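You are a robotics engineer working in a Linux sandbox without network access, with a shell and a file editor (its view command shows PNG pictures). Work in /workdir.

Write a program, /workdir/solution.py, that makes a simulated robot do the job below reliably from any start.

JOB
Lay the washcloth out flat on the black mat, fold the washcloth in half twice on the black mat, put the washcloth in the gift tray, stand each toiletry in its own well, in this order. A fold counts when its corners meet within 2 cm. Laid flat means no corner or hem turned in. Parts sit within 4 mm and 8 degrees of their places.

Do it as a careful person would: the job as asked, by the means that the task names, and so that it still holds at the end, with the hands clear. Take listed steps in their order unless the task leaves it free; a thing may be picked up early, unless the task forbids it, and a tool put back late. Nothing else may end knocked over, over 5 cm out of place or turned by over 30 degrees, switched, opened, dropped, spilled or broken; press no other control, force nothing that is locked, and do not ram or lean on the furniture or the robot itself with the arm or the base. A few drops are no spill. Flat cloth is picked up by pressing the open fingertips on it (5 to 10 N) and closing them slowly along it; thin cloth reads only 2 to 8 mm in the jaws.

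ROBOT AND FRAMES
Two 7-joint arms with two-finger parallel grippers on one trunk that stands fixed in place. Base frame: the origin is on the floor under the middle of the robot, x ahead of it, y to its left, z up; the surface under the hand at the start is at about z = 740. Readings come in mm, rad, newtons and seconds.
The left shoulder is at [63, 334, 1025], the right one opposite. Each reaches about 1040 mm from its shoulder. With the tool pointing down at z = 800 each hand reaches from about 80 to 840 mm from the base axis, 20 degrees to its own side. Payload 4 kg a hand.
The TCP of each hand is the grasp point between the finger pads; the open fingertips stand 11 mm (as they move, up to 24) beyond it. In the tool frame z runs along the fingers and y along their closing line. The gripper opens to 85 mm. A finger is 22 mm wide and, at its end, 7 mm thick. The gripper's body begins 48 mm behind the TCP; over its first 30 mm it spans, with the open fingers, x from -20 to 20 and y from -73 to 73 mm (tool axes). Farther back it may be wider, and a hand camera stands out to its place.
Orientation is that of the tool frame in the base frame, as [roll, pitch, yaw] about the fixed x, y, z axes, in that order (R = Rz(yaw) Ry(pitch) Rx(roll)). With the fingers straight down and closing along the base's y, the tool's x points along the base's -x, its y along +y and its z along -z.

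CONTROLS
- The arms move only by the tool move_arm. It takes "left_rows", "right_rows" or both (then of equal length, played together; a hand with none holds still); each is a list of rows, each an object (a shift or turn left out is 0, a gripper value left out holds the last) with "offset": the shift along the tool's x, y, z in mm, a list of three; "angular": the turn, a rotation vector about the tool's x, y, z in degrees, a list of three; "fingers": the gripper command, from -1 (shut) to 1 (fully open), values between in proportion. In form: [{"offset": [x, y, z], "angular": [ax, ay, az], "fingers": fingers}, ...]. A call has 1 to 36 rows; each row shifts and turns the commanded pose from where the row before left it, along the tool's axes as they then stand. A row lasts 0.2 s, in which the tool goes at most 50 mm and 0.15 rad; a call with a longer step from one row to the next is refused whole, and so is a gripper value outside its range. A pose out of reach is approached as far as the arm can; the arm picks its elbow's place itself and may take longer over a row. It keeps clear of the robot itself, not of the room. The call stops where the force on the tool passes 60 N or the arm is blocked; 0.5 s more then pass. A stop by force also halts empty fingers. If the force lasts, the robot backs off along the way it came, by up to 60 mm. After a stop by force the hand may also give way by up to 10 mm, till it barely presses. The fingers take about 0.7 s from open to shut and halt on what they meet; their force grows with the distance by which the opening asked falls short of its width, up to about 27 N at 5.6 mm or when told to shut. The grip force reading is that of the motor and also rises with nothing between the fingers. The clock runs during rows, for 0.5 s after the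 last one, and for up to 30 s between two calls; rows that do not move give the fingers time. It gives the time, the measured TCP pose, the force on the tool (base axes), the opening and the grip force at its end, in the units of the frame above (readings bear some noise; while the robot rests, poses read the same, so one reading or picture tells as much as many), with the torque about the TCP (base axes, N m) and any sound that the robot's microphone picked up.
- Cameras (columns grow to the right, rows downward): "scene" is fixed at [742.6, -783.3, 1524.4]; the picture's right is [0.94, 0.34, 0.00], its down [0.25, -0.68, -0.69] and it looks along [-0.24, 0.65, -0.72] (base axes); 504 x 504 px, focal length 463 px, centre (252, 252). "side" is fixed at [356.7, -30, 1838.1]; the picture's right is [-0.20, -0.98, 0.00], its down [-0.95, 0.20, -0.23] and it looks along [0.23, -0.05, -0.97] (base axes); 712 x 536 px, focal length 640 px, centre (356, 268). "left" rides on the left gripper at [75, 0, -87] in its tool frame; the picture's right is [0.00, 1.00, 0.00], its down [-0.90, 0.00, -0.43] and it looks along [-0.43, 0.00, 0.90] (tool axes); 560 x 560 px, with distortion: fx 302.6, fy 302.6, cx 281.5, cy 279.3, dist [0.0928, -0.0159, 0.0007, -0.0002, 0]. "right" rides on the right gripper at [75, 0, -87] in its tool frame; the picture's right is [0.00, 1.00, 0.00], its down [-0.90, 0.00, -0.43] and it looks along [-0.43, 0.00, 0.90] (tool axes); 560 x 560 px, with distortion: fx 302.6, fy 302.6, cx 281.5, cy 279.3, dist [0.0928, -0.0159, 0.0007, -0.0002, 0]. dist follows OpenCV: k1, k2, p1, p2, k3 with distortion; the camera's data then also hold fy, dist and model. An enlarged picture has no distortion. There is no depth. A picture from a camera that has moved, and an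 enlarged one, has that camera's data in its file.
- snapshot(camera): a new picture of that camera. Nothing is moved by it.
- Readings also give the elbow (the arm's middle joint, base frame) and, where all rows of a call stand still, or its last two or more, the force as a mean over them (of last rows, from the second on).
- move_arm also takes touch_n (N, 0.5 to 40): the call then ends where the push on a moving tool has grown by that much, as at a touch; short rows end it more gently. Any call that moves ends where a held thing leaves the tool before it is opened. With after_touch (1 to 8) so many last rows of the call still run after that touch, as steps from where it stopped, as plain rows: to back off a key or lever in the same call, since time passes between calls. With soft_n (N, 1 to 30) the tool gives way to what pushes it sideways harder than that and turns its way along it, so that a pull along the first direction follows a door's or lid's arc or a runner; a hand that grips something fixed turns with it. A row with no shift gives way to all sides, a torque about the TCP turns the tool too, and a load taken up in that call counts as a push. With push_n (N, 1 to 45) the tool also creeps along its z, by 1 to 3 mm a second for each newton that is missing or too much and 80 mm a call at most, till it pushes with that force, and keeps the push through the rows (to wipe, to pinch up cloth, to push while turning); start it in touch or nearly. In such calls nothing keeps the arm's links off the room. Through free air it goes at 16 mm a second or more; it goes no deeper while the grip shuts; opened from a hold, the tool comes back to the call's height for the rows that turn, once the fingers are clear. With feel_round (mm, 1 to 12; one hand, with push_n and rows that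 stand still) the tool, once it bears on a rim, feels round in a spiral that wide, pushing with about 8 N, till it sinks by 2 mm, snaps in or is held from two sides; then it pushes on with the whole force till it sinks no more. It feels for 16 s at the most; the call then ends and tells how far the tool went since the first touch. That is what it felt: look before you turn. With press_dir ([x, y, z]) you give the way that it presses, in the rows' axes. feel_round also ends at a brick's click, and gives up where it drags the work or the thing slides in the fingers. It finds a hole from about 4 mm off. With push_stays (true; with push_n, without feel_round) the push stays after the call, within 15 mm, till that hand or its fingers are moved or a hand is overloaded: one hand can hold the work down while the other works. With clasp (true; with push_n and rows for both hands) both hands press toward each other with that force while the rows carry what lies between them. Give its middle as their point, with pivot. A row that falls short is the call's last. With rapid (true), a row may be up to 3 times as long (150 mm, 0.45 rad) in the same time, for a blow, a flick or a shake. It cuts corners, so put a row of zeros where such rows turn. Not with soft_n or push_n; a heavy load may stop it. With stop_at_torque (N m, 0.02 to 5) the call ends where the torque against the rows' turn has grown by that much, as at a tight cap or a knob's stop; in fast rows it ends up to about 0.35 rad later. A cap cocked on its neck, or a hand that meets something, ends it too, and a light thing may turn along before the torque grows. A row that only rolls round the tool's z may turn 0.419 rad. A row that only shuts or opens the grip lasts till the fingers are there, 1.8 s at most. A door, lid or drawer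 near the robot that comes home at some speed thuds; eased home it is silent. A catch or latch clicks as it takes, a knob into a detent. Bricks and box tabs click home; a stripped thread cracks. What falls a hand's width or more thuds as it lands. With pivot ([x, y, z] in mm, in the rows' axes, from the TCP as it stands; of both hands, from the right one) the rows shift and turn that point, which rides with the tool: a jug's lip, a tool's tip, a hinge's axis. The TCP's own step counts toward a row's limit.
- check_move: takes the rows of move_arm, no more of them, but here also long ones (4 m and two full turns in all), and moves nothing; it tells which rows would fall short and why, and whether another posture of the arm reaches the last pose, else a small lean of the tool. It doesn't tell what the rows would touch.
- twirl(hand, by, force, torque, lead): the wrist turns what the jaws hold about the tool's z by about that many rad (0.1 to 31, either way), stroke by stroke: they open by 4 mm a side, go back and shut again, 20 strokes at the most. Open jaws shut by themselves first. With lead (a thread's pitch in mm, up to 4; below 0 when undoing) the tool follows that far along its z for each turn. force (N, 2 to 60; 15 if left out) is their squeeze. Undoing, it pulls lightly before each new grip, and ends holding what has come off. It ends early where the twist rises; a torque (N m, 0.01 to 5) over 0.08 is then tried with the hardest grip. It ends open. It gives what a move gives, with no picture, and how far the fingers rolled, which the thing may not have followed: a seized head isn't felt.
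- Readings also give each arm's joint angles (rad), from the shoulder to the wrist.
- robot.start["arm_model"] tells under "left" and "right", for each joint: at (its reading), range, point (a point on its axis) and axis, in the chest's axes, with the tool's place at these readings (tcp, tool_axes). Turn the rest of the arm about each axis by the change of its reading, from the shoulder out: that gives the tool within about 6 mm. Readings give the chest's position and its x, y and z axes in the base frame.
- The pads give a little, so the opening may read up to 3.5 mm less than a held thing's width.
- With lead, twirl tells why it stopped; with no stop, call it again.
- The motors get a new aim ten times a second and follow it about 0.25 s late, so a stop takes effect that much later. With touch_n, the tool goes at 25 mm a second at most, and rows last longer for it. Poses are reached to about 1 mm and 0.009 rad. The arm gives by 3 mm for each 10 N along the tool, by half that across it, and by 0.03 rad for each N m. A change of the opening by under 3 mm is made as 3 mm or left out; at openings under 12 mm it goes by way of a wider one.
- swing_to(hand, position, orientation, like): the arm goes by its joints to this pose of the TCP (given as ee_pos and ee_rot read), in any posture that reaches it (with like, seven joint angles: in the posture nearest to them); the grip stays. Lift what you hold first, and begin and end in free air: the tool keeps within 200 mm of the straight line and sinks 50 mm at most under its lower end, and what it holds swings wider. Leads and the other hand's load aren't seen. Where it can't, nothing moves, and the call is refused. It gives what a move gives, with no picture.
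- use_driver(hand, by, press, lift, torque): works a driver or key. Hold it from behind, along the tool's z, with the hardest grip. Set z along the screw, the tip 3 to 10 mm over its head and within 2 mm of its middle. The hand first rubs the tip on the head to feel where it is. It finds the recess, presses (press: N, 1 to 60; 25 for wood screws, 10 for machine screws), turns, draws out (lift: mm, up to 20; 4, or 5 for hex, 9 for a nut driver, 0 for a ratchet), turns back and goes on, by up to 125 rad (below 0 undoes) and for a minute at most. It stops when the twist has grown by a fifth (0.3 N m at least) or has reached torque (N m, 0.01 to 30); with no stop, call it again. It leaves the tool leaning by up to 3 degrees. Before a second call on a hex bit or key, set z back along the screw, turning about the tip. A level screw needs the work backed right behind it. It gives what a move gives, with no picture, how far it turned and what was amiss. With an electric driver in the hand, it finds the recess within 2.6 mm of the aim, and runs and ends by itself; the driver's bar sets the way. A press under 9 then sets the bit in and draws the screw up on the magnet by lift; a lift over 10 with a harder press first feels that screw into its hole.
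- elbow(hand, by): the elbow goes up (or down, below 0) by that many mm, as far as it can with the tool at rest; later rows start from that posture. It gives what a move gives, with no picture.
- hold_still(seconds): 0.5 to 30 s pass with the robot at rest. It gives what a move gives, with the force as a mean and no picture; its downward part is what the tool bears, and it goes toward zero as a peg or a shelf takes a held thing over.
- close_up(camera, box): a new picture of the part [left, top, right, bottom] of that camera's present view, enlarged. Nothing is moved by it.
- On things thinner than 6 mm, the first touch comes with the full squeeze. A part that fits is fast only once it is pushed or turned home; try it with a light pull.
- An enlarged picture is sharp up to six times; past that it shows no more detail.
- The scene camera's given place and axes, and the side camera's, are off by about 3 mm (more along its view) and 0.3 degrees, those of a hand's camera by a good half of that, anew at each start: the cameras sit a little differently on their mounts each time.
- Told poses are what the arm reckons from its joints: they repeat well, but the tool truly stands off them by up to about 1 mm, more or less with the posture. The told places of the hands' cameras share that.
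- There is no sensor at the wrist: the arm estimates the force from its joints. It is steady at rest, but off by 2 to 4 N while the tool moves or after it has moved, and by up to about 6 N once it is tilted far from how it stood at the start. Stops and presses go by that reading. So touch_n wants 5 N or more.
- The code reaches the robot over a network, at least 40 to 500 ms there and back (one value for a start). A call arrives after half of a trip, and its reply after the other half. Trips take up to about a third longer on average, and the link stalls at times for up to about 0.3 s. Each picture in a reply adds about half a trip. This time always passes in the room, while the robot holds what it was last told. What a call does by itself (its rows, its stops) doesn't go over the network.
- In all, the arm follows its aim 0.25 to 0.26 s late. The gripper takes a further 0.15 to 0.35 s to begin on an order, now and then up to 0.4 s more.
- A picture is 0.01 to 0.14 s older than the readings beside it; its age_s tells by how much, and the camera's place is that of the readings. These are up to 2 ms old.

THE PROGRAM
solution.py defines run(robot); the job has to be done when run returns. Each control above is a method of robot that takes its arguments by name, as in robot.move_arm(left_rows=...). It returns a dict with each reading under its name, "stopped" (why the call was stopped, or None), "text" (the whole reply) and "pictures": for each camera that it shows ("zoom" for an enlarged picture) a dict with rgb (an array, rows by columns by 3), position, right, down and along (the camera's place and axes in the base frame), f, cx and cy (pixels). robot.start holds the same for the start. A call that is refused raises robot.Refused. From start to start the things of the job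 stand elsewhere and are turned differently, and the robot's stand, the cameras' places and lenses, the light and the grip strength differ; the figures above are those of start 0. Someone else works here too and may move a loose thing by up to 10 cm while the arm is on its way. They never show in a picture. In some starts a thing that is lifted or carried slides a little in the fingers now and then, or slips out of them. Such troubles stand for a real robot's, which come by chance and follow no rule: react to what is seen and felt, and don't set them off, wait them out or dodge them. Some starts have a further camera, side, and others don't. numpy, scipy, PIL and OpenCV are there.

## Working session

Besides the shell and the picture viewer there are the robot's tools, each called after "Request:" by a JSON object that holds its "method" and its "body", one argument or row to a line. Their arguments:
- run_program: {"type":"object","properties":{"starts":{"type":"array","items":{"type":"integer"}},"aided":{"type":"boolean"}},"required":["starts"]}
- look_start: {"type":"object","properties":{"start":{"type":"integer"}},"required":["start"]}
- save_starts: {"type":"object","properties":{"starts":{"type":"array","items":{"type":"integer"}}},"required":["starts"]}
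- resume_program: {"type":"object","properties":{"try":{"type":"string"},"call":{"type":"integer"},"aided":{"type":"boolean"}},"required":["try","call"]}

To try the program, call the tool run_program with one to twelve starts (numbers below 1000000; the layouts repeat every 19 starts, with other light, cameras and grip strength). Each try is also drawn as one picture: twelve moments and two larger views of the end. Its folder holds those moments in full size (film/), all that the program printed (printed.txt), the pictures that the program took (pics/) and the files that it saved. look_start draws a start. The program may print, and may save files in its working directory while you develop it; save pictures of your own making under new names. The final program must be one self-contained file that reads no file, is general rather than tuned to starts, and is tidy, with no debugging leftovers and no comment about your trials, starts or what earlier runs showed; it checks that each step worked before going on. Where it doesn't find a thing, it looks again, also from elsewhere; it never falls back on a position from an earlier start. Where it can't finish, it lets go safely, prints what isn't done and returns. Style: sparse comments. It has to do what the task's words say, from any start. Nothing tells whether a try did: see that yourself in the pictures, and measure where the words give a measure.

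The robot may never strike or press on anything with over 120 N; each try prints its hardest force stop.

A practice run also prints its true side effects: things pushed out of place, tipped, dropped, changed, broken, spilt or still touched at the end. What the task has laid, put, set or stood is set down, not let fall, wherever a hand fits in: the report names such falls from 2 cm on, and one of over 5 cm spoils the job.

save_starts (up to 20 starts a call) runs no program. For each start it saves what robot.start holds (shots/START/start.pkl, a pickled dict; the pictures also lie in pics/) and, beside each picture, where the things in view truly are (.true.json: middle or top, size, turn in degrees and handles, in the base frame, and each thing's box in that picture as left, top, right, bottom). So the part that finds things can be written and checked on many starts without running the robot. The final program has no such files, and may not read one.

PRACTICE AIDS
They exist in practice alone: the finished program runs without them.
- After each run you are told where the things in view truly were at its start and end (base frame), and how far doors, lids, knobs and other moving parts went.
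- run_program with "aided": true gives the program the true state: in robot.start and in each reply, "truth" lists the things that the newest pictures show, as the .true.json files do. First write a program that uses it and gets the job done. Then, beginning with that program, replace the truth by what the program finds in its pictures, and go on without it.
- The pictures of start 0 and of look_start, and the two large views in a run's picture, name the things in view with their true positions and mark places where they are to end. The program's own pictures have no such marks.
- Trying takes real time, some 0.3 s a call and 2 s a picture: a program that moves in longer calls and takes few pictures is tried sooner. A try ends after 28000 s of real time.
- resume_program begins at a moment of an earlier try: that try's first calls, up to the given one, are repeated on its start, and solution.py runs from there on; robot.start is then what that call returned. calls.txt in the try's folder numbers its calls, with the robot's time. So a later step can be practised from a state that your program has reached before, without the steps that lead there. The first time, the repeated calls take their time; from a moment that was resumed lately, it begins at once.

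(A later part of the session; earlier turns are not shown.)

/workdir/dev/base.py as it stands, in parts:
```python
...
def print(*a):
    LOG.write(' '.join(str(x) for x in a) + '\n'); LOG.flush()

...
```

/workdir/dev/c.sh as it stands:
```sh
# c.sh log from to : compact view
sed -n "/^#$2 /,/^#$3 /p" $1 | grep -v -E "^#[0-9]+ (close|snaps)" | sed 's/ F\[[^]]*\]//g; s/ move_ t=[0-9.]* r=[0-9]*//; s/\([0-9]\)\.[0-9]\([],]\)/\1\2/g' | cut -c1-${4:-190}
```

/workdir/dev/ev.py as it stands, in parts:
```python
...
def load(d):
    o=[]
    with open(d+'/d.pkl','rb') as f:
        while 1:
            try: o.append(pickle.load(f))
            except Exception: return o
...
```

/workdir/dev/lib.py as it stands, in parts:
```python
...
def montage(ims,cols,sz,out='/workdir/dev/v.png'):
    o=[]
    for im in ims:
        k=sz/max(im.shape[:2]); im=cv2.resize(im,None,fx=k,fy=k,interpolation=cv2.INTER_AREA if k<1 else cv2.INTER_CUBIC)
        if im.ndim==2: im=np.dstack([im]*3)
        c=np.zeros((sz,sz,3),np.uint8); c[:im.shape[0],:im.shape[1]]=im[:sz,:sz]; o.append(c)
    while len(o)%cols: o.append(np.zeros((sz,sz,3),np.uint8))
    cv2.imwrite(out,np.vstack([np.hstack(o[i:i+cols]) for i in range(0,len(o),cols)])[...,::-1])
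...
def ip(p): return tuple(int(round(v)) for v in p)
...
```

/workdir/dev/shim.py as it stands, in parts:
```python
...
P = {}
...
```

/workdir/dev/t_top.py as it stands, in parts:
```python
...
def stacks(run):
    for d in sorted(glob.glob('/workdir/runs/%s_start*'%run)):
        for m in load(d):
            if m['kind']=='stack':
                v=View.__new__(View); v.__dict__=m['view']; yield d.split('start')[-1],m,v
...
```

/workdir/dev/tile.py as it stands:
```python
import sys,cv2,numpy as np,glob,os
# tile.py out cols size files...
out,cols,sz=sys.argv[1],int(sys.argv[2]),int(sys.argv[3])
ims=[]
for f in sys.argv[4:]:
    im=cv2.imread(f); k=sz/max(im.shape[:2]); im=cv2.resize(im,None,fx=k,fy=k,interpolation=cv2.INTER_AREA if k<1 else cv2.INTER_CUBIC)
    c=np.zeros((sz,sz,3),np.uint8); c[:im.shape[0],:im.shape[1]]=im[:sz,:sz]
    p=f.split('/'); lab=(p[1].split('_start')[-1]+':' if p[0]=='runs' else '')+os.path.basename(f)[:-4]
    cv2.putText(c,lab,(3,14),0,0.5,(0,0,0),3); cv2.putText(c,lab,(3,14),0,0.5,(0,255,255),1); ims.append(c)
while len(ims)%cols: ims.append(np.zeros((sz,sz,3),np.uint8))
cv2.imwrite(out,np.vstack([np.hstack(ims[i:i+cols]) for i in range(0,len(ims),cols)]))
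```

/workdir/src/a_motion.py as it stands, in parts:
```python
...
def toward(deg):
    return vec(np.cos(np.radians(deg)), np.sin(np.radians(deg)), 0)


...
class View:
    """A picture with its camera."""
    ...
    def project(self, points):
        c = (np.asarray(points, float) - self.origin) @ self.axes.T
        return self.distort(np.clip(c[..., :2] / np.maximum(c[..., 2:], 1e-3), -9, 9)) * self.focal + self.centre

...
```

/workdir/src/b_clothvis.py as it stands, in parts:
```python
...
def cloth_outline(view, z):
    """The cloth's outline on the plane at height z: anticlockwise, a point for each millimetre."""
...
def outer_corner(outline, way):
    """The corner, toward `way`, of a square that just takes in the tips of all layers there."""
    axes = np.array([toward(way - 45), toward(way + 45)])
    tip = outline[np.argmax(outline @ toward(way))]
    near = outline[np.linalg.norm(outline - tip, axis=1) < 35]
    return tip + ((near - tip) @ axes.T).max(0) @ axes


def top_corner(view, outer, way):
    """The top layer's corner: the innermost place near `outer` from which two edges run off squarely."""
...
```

View /workdir/dev/v.png

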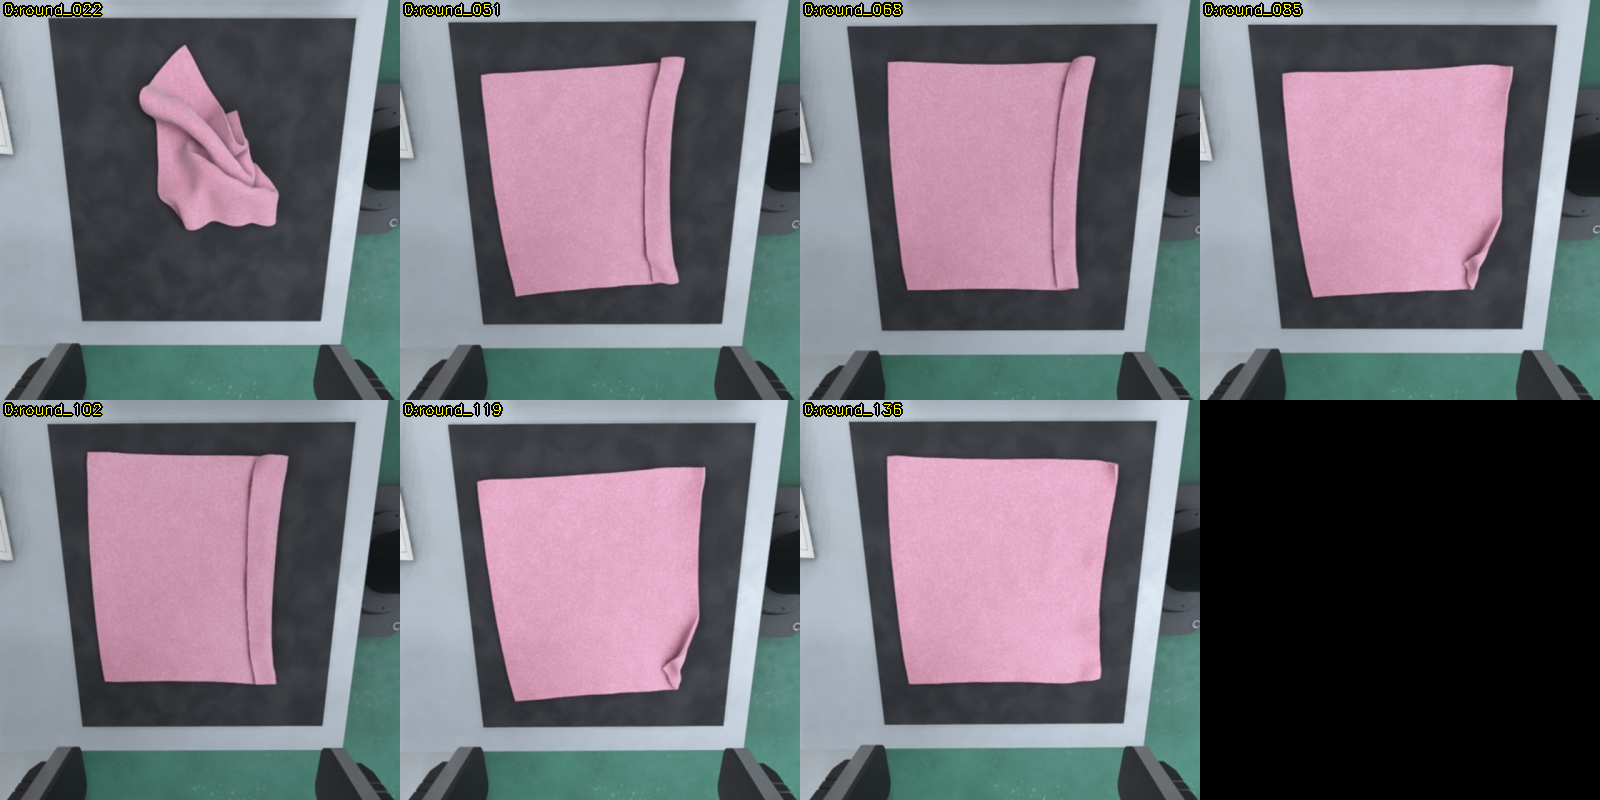

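```bash
cd /workdir && sh dev/c.sh runs/023_start3/log.txt 20 33 230; echo; sh dev/c.sh runs/023_start15/log.txt 22 39 230;  python3 dev/tile.py dev/v.png 4 400 runs/023_start3/round_0[23]*.jpg runs/023_start15/round_*.jpg
```

```text
RESULT round0 #20 open 0.28 top 802 spans [199  56  94 151] diag [ 93 144] z [1 3 1 0] at [519 247] yaw 4
#21 | L [453,380,1092] w85.1 g0
CORNER [569, 122] true 2 err 1 score 68 h 2 ang 91 rad 3.32 len 63 82
CORNER [553, 323] true 3 err 1 score 57 h 1 ang 94 rad 4.27 len 63 52
CORNER [479, 170] true 1 err 61 score 5 h 12 ang 86 rad 3.41 len 29 87
CORNER [415, 306] true 0 err 82 score -24 h 24 ang 84 rad 3.75 len 57 87
PAIR 0.26 -3.02 0.13 -3.15 39.62
RESULT plan 201 span 234
#23 | L [544,305,852] w55.3 g0 | R [567,143,853] w55.3 g0
#26 | L [547,303,809] w55.3 g0 | R [567,144,809] w55.3 g0
#27 | L [547,303,768] w55.3 g0 | R [568,143,772] w55.6 g0 | C 498,315,748 459,228,746 568,123,745 551,325,747 o0.29 top799
#28 | L [547,302,763] w56.0 g2 | R [567,144,768] w56.0 g2 | C 498,315,748 459,228,746 568,123,745 550,327,749 o0.28 top798
#29 | L [539,282,768] w7.2 g28 | R [565,167,772] w0.0 g24 | C 497,316,751 459,228,746 568,128,745 535,283,752 o0.26 top798
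#30 | L [540,282,778] w7.2 g26 | R [565,164,780] w0.0 g24 | C 497,315,749 459,228,746 568,128,745 536,284,762 o0.26 top799
TROUBLE the fingers missed the cloth
#31 | L [540,282,778] w54.7 g0 | R [565,165,780] w55.3 g0 | C 497,314,749 459,228,745 573,130,745 540,305,762 o0.28 top799
#32 | L [539,283,909] w54.7 g0 | R [565,165,910] w55.3 g0 | C 497,314,750 459,228,745 573,130,745 542,318,751 o0.29 top800
#33 | L [451,292,1118] w85.1 g0 | R [471,-151,968] w85.1 g0

RESULT round0 #22 open 0.32 top 802 spans [215  57  97 151] diag [ 96 151] z [2 3 0 0] at [519 307] yaw -8
#23 | L [499,434,1096] w85.2 g0
CORNER [537, 167] true 2 err 0 score 74 h 0 ang 88 rad 4.86 len 94 96
CORNER [568, 382] true 3 err 1 score 54 h 3 ang 100 rad 1.99 len 49 99
CORNER [474, 248] true 1 err 51 score 4 h 9 ang 89 rad 3.71 len 22 52
PAIR -0.10 0.25 -4.86 -4.52 50.13
RESULT plan 207 span 234
#25 | L [563,361,854] w55.2 g0 | R [544,188,856] w55.2 g0
#28 | L [563,362,808] w55.2 g0 | R [543,187,808] w55.2 g0
#29 | L [563,361,769] w55.2 g0 | R [542,187,769] w55.2 g0 | C 513,380,746 460,298,745 538,168,745 575,384,747 o0.32 top801
#30 | L [563,360,766] w55.6 g0 | R [543,188,763] w55.6 g1 | C 513,380,745 460,298,745 538,168,745 575,384,744 o0.32 top801
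#31 | L [559,342,769] w6.4 g13 | R [549,208,768] w5.2 g10 | C 513,380,745 460,298,745 550,210,746 565,339,744 o0.28 top801
#32 | L [557,340,779] w4.4 g44 | R [549,209,778] w5.2 g9 | C 513,379,747 460,298,745 550,210,756 562,336,754 o0.28 top802
#33 | L [691,379,1031] w4.8 g45 | R [681,155,1031] w4.0 g44 | C 666,402,830 632,153,798 682,171,1015 689,366,1008 o0.17 top1040
TROUBLE the arm could not carry the cloth there
#34 | L [614,377,808] w4.8 g44 | R [607,151,811] w4.0 g44 | C 584,418,745 593,143,745 608,167,795 612,363,786 o0.33 top818
#35 | L [615,403,807] w55.2 g0 | R [602,173,816] w55.2 g0 | C 584,418,745 593,143,745 660,185,745 614,426,778 o0.38 top812
   >> right hand out of reach, approached as far as the arm can: row 1 (row 1: the arm can't take that pose from this posture; short by 0.0 mm and 0.07 rad)
#36 | L [614,403,910] w55.2 g0 | R [613,131,899] w55.2 g0 | C 584,418,745 593,143,745 660,185,745 613,435,745 o0.40 top777
#37 | R [613,130,909] w55.2 g0
#38 | L [438,281,1119] w85.2 g0 | R [470,-97,969] w85.2 g0
```

View /workdir/dev/v.png

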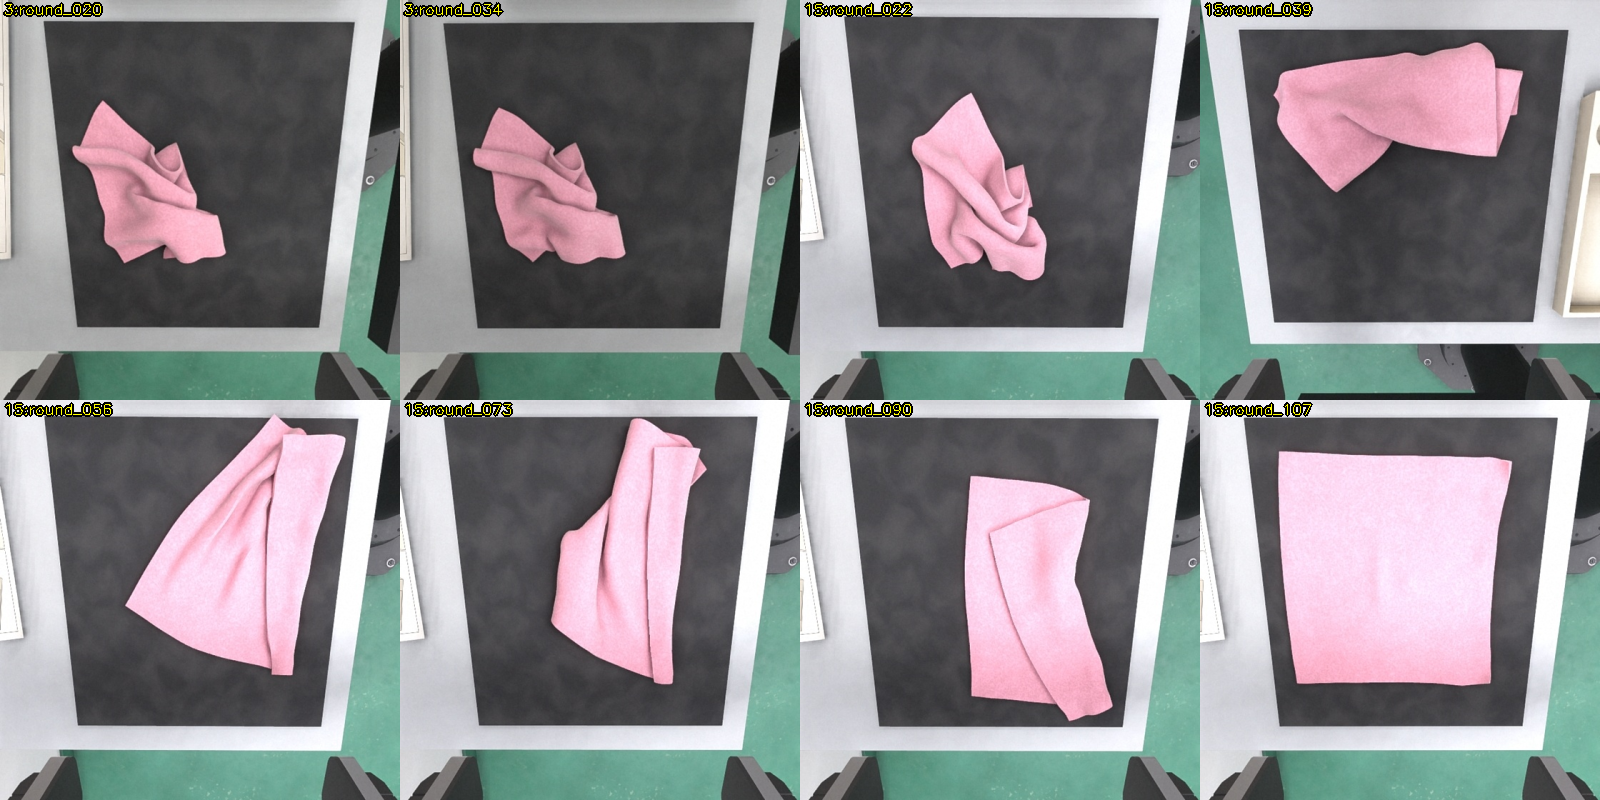

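```bash
cd /workdir && grep -B6 "tracked" runs/023_start1/log.txt | cut -c1-200; ls runs/023_start1/pics | tail -22; for s in 1 9 14; do ls runs/023_start$s/pics/*right.png | tail -1; done; python3 dev/tile.py dev/v.png 3 500 $(for s in 1 9 14; do ls runs/023_start$s/pics/*right.png | tail -1; done)
```

```text
#84 move_ t=139.9 r=360 | R [523.6,204.5,770.0] F[0.6,0.2,3.7] w56.3 g0
#85 move_ t=142.7 r=371 | R [520.3,224.1,776.5] F[0.6,-1.2,7.2] w13.6 g22
#86 move_ t=143.7 r=377 | R [520.0,224.0,784.7] F[0.9,1.3,-0.4] w13.2 g20
RESULT pinched #86 [[2,4,5],[7,21,9],[5,10,15]] max 22 top 792 
#87 move_ t=150.2 r=409 | R [536.9,-75.9,835.6] F[-1.3,2.6,-0.4] w12.8 g19 | C 468,8,752 473,24,750 468,14,761 465,7,745 o0.21 top842
#88 snaps
RESULT tracked False
071_zoom.json
071_zoom.png
073_zoom.json
073_zoom.png
075_zoom.json
075_zoom.png
078_zoom.json
078_zoom.png
091_zoom.json
091_zoom.png
094_zoom.json
094_zoom.png
097_right.json
097_right.png
100_zoom.json
100_zoom.png
109_right.json
109_right.png
116_zoom.json
116_zoom.png
118_zoom.json
118_zoom.png
runs/023_start1/pics/109_right.png
runs/023_start9/pics/140_right.png
runs/023_start14/pics/126_right.png
```

View /workdir/dev/v.png

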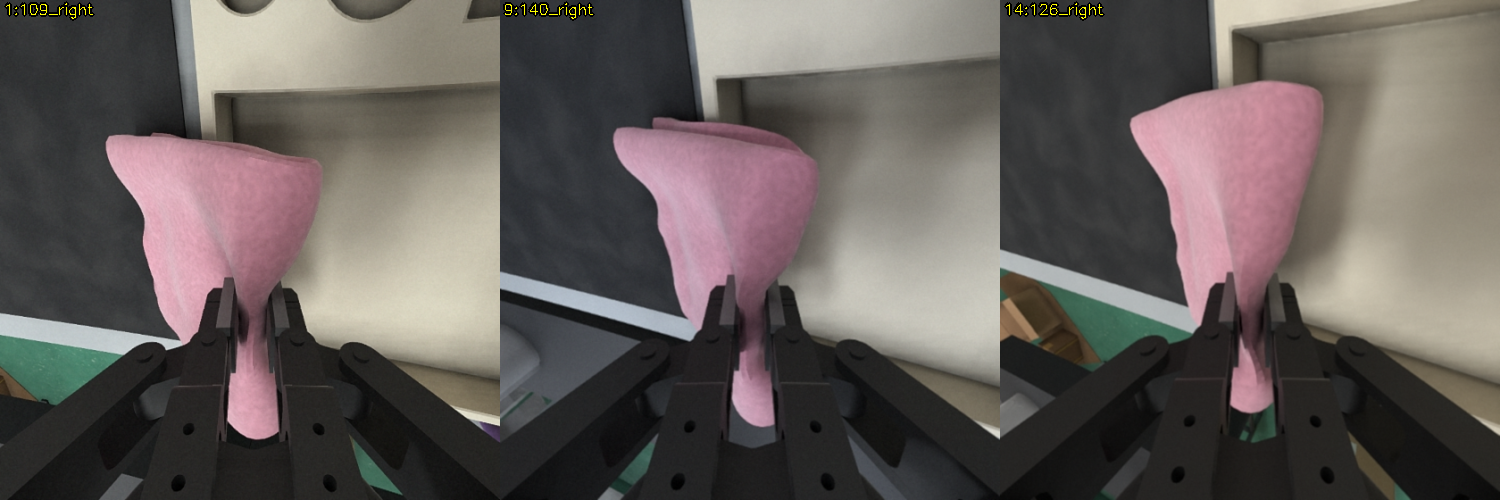

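```bash
cd /workdir && head -12 dev/t_item.py; cat > dev/t_top2.py <<'EOF'
from t_item import *
from ev import load
from t_top import stacks
def cases(runs):
    for run in runs:
        if run == '021':
            for s,m,v in stacks(run):
                for k,way in (((1,135),(2,225)) if m['tag']=='f1' else ((3,135),)):
                    z=m['C'][k,2]+2; way+=m['yaw']; yield s,v,m['C'][k],outer_corner(cloth_outline(v,z),way),way
            continue
        for d in sorted(glob.glob('/workdir/runs/%s_start*'%run)):
            for m in load(d):
                if m['kind']=='layers':
                    v=View.__new__(View); v.__dict__=m['view']; yield d.split('start')[-1]+'#%d'%m['n'],v,m['c'],m['outer'],m['way']
S=list(cases(sys.argv[1].split(',')))
for par in sys.argv[2:]:
    P.update(eval('dict(%s)'%par)); ims=[]; E=[]; o=''
    for s,v,c0,out,way in S:
        c=top_corner(v,out,way)
        e=None if c is None else (c-c0)@np.array([toward(way-45),toward(way+45)]).T
        if e is not None: E.append(e)
        if e is None or np.abs(e).max()>5:
            o+=' %s%s'%(s,None if e is None else np.round(e).astype(int).tolist())
            im=v.rgb.copy(); u=ip(v.project(c0)); cv2.circle(im,u,2,(0,255,0),1)
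            if c is not None: cv2.circle(im,ip(v.project(c)),2,(0,0,255),1)
            im=np.pad(im,((90,90),(90,90),(0,0)))[u[1]:u[1]+180,u[0]:u[0]+180].copy(); ims.append(im)
    print(par,o,len(ims),'of',len(S),np.median(E,0))
if ims: montage(ims[:10],5,320)
EOF
cd dev && python3 t_top2.py 023 cr=0.1 cr=0.25 cr=0.4
```

```text
import sys,pickle,time; sys.path.insert(0,'/workdir/dev')
from lib import *
g=load_src('a','b','c','d'); globals().update({k:v for k,v in g.items() if not k.startswith('__')})
np.set_printoptions(precision=2,suppress=True,linewidth=200)
def data():
    for s in (0,4,8,9,12,17):
        d=f'/workdir/runs/015_start{s}'; D=pickle.load(open(f'/workdir/dev/d{s}.pkl','rb'))
        fs=[f for f in sorted(glob.glob(d+'/pics/*.png')) if '000_' not in f]
        A=np.vstack([np.c_[d['pose'][1],np.eye(3)[:,:2]] for d in D[1:4]]); y=np.concatenate([d['origin']-d['pose'][0] for d in D[1:4]])
        b=at(np.linalg.lstsq(A,y,rcond=None)[0][3:],0); name=None
        T=[t for t in D[0]['truth'] if t['name']=='gift tray' and 'centre' in t][0]['centre']; cast=colour_cast(View(pic(fs[0])),Tray(T[0],T[1],0))
        for d,f in zip(D,fs):
cr=0.1  14#88[1, 5] 15#141[5, 8] 9#98[11, 3] 3 of 34 [1.8 1.6]
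cr=0.25  0#207[-1, 6] 1#74[11, 3] 14#88[1, 5] 15#141[5, 8] 9#98[11, 3] 5 of 34 [1.9 1.7]
cr=0.4  0#207[3, 6] 1#57[2, 6] 1#74[11, 3] 14#88[1, 5] 15#135[6, 1] 15#141[5, 8] 3#90[-1, 10] 3#117[9, 2] 9#98[11, 3] 9 of 34 [2.3 1.8]
```

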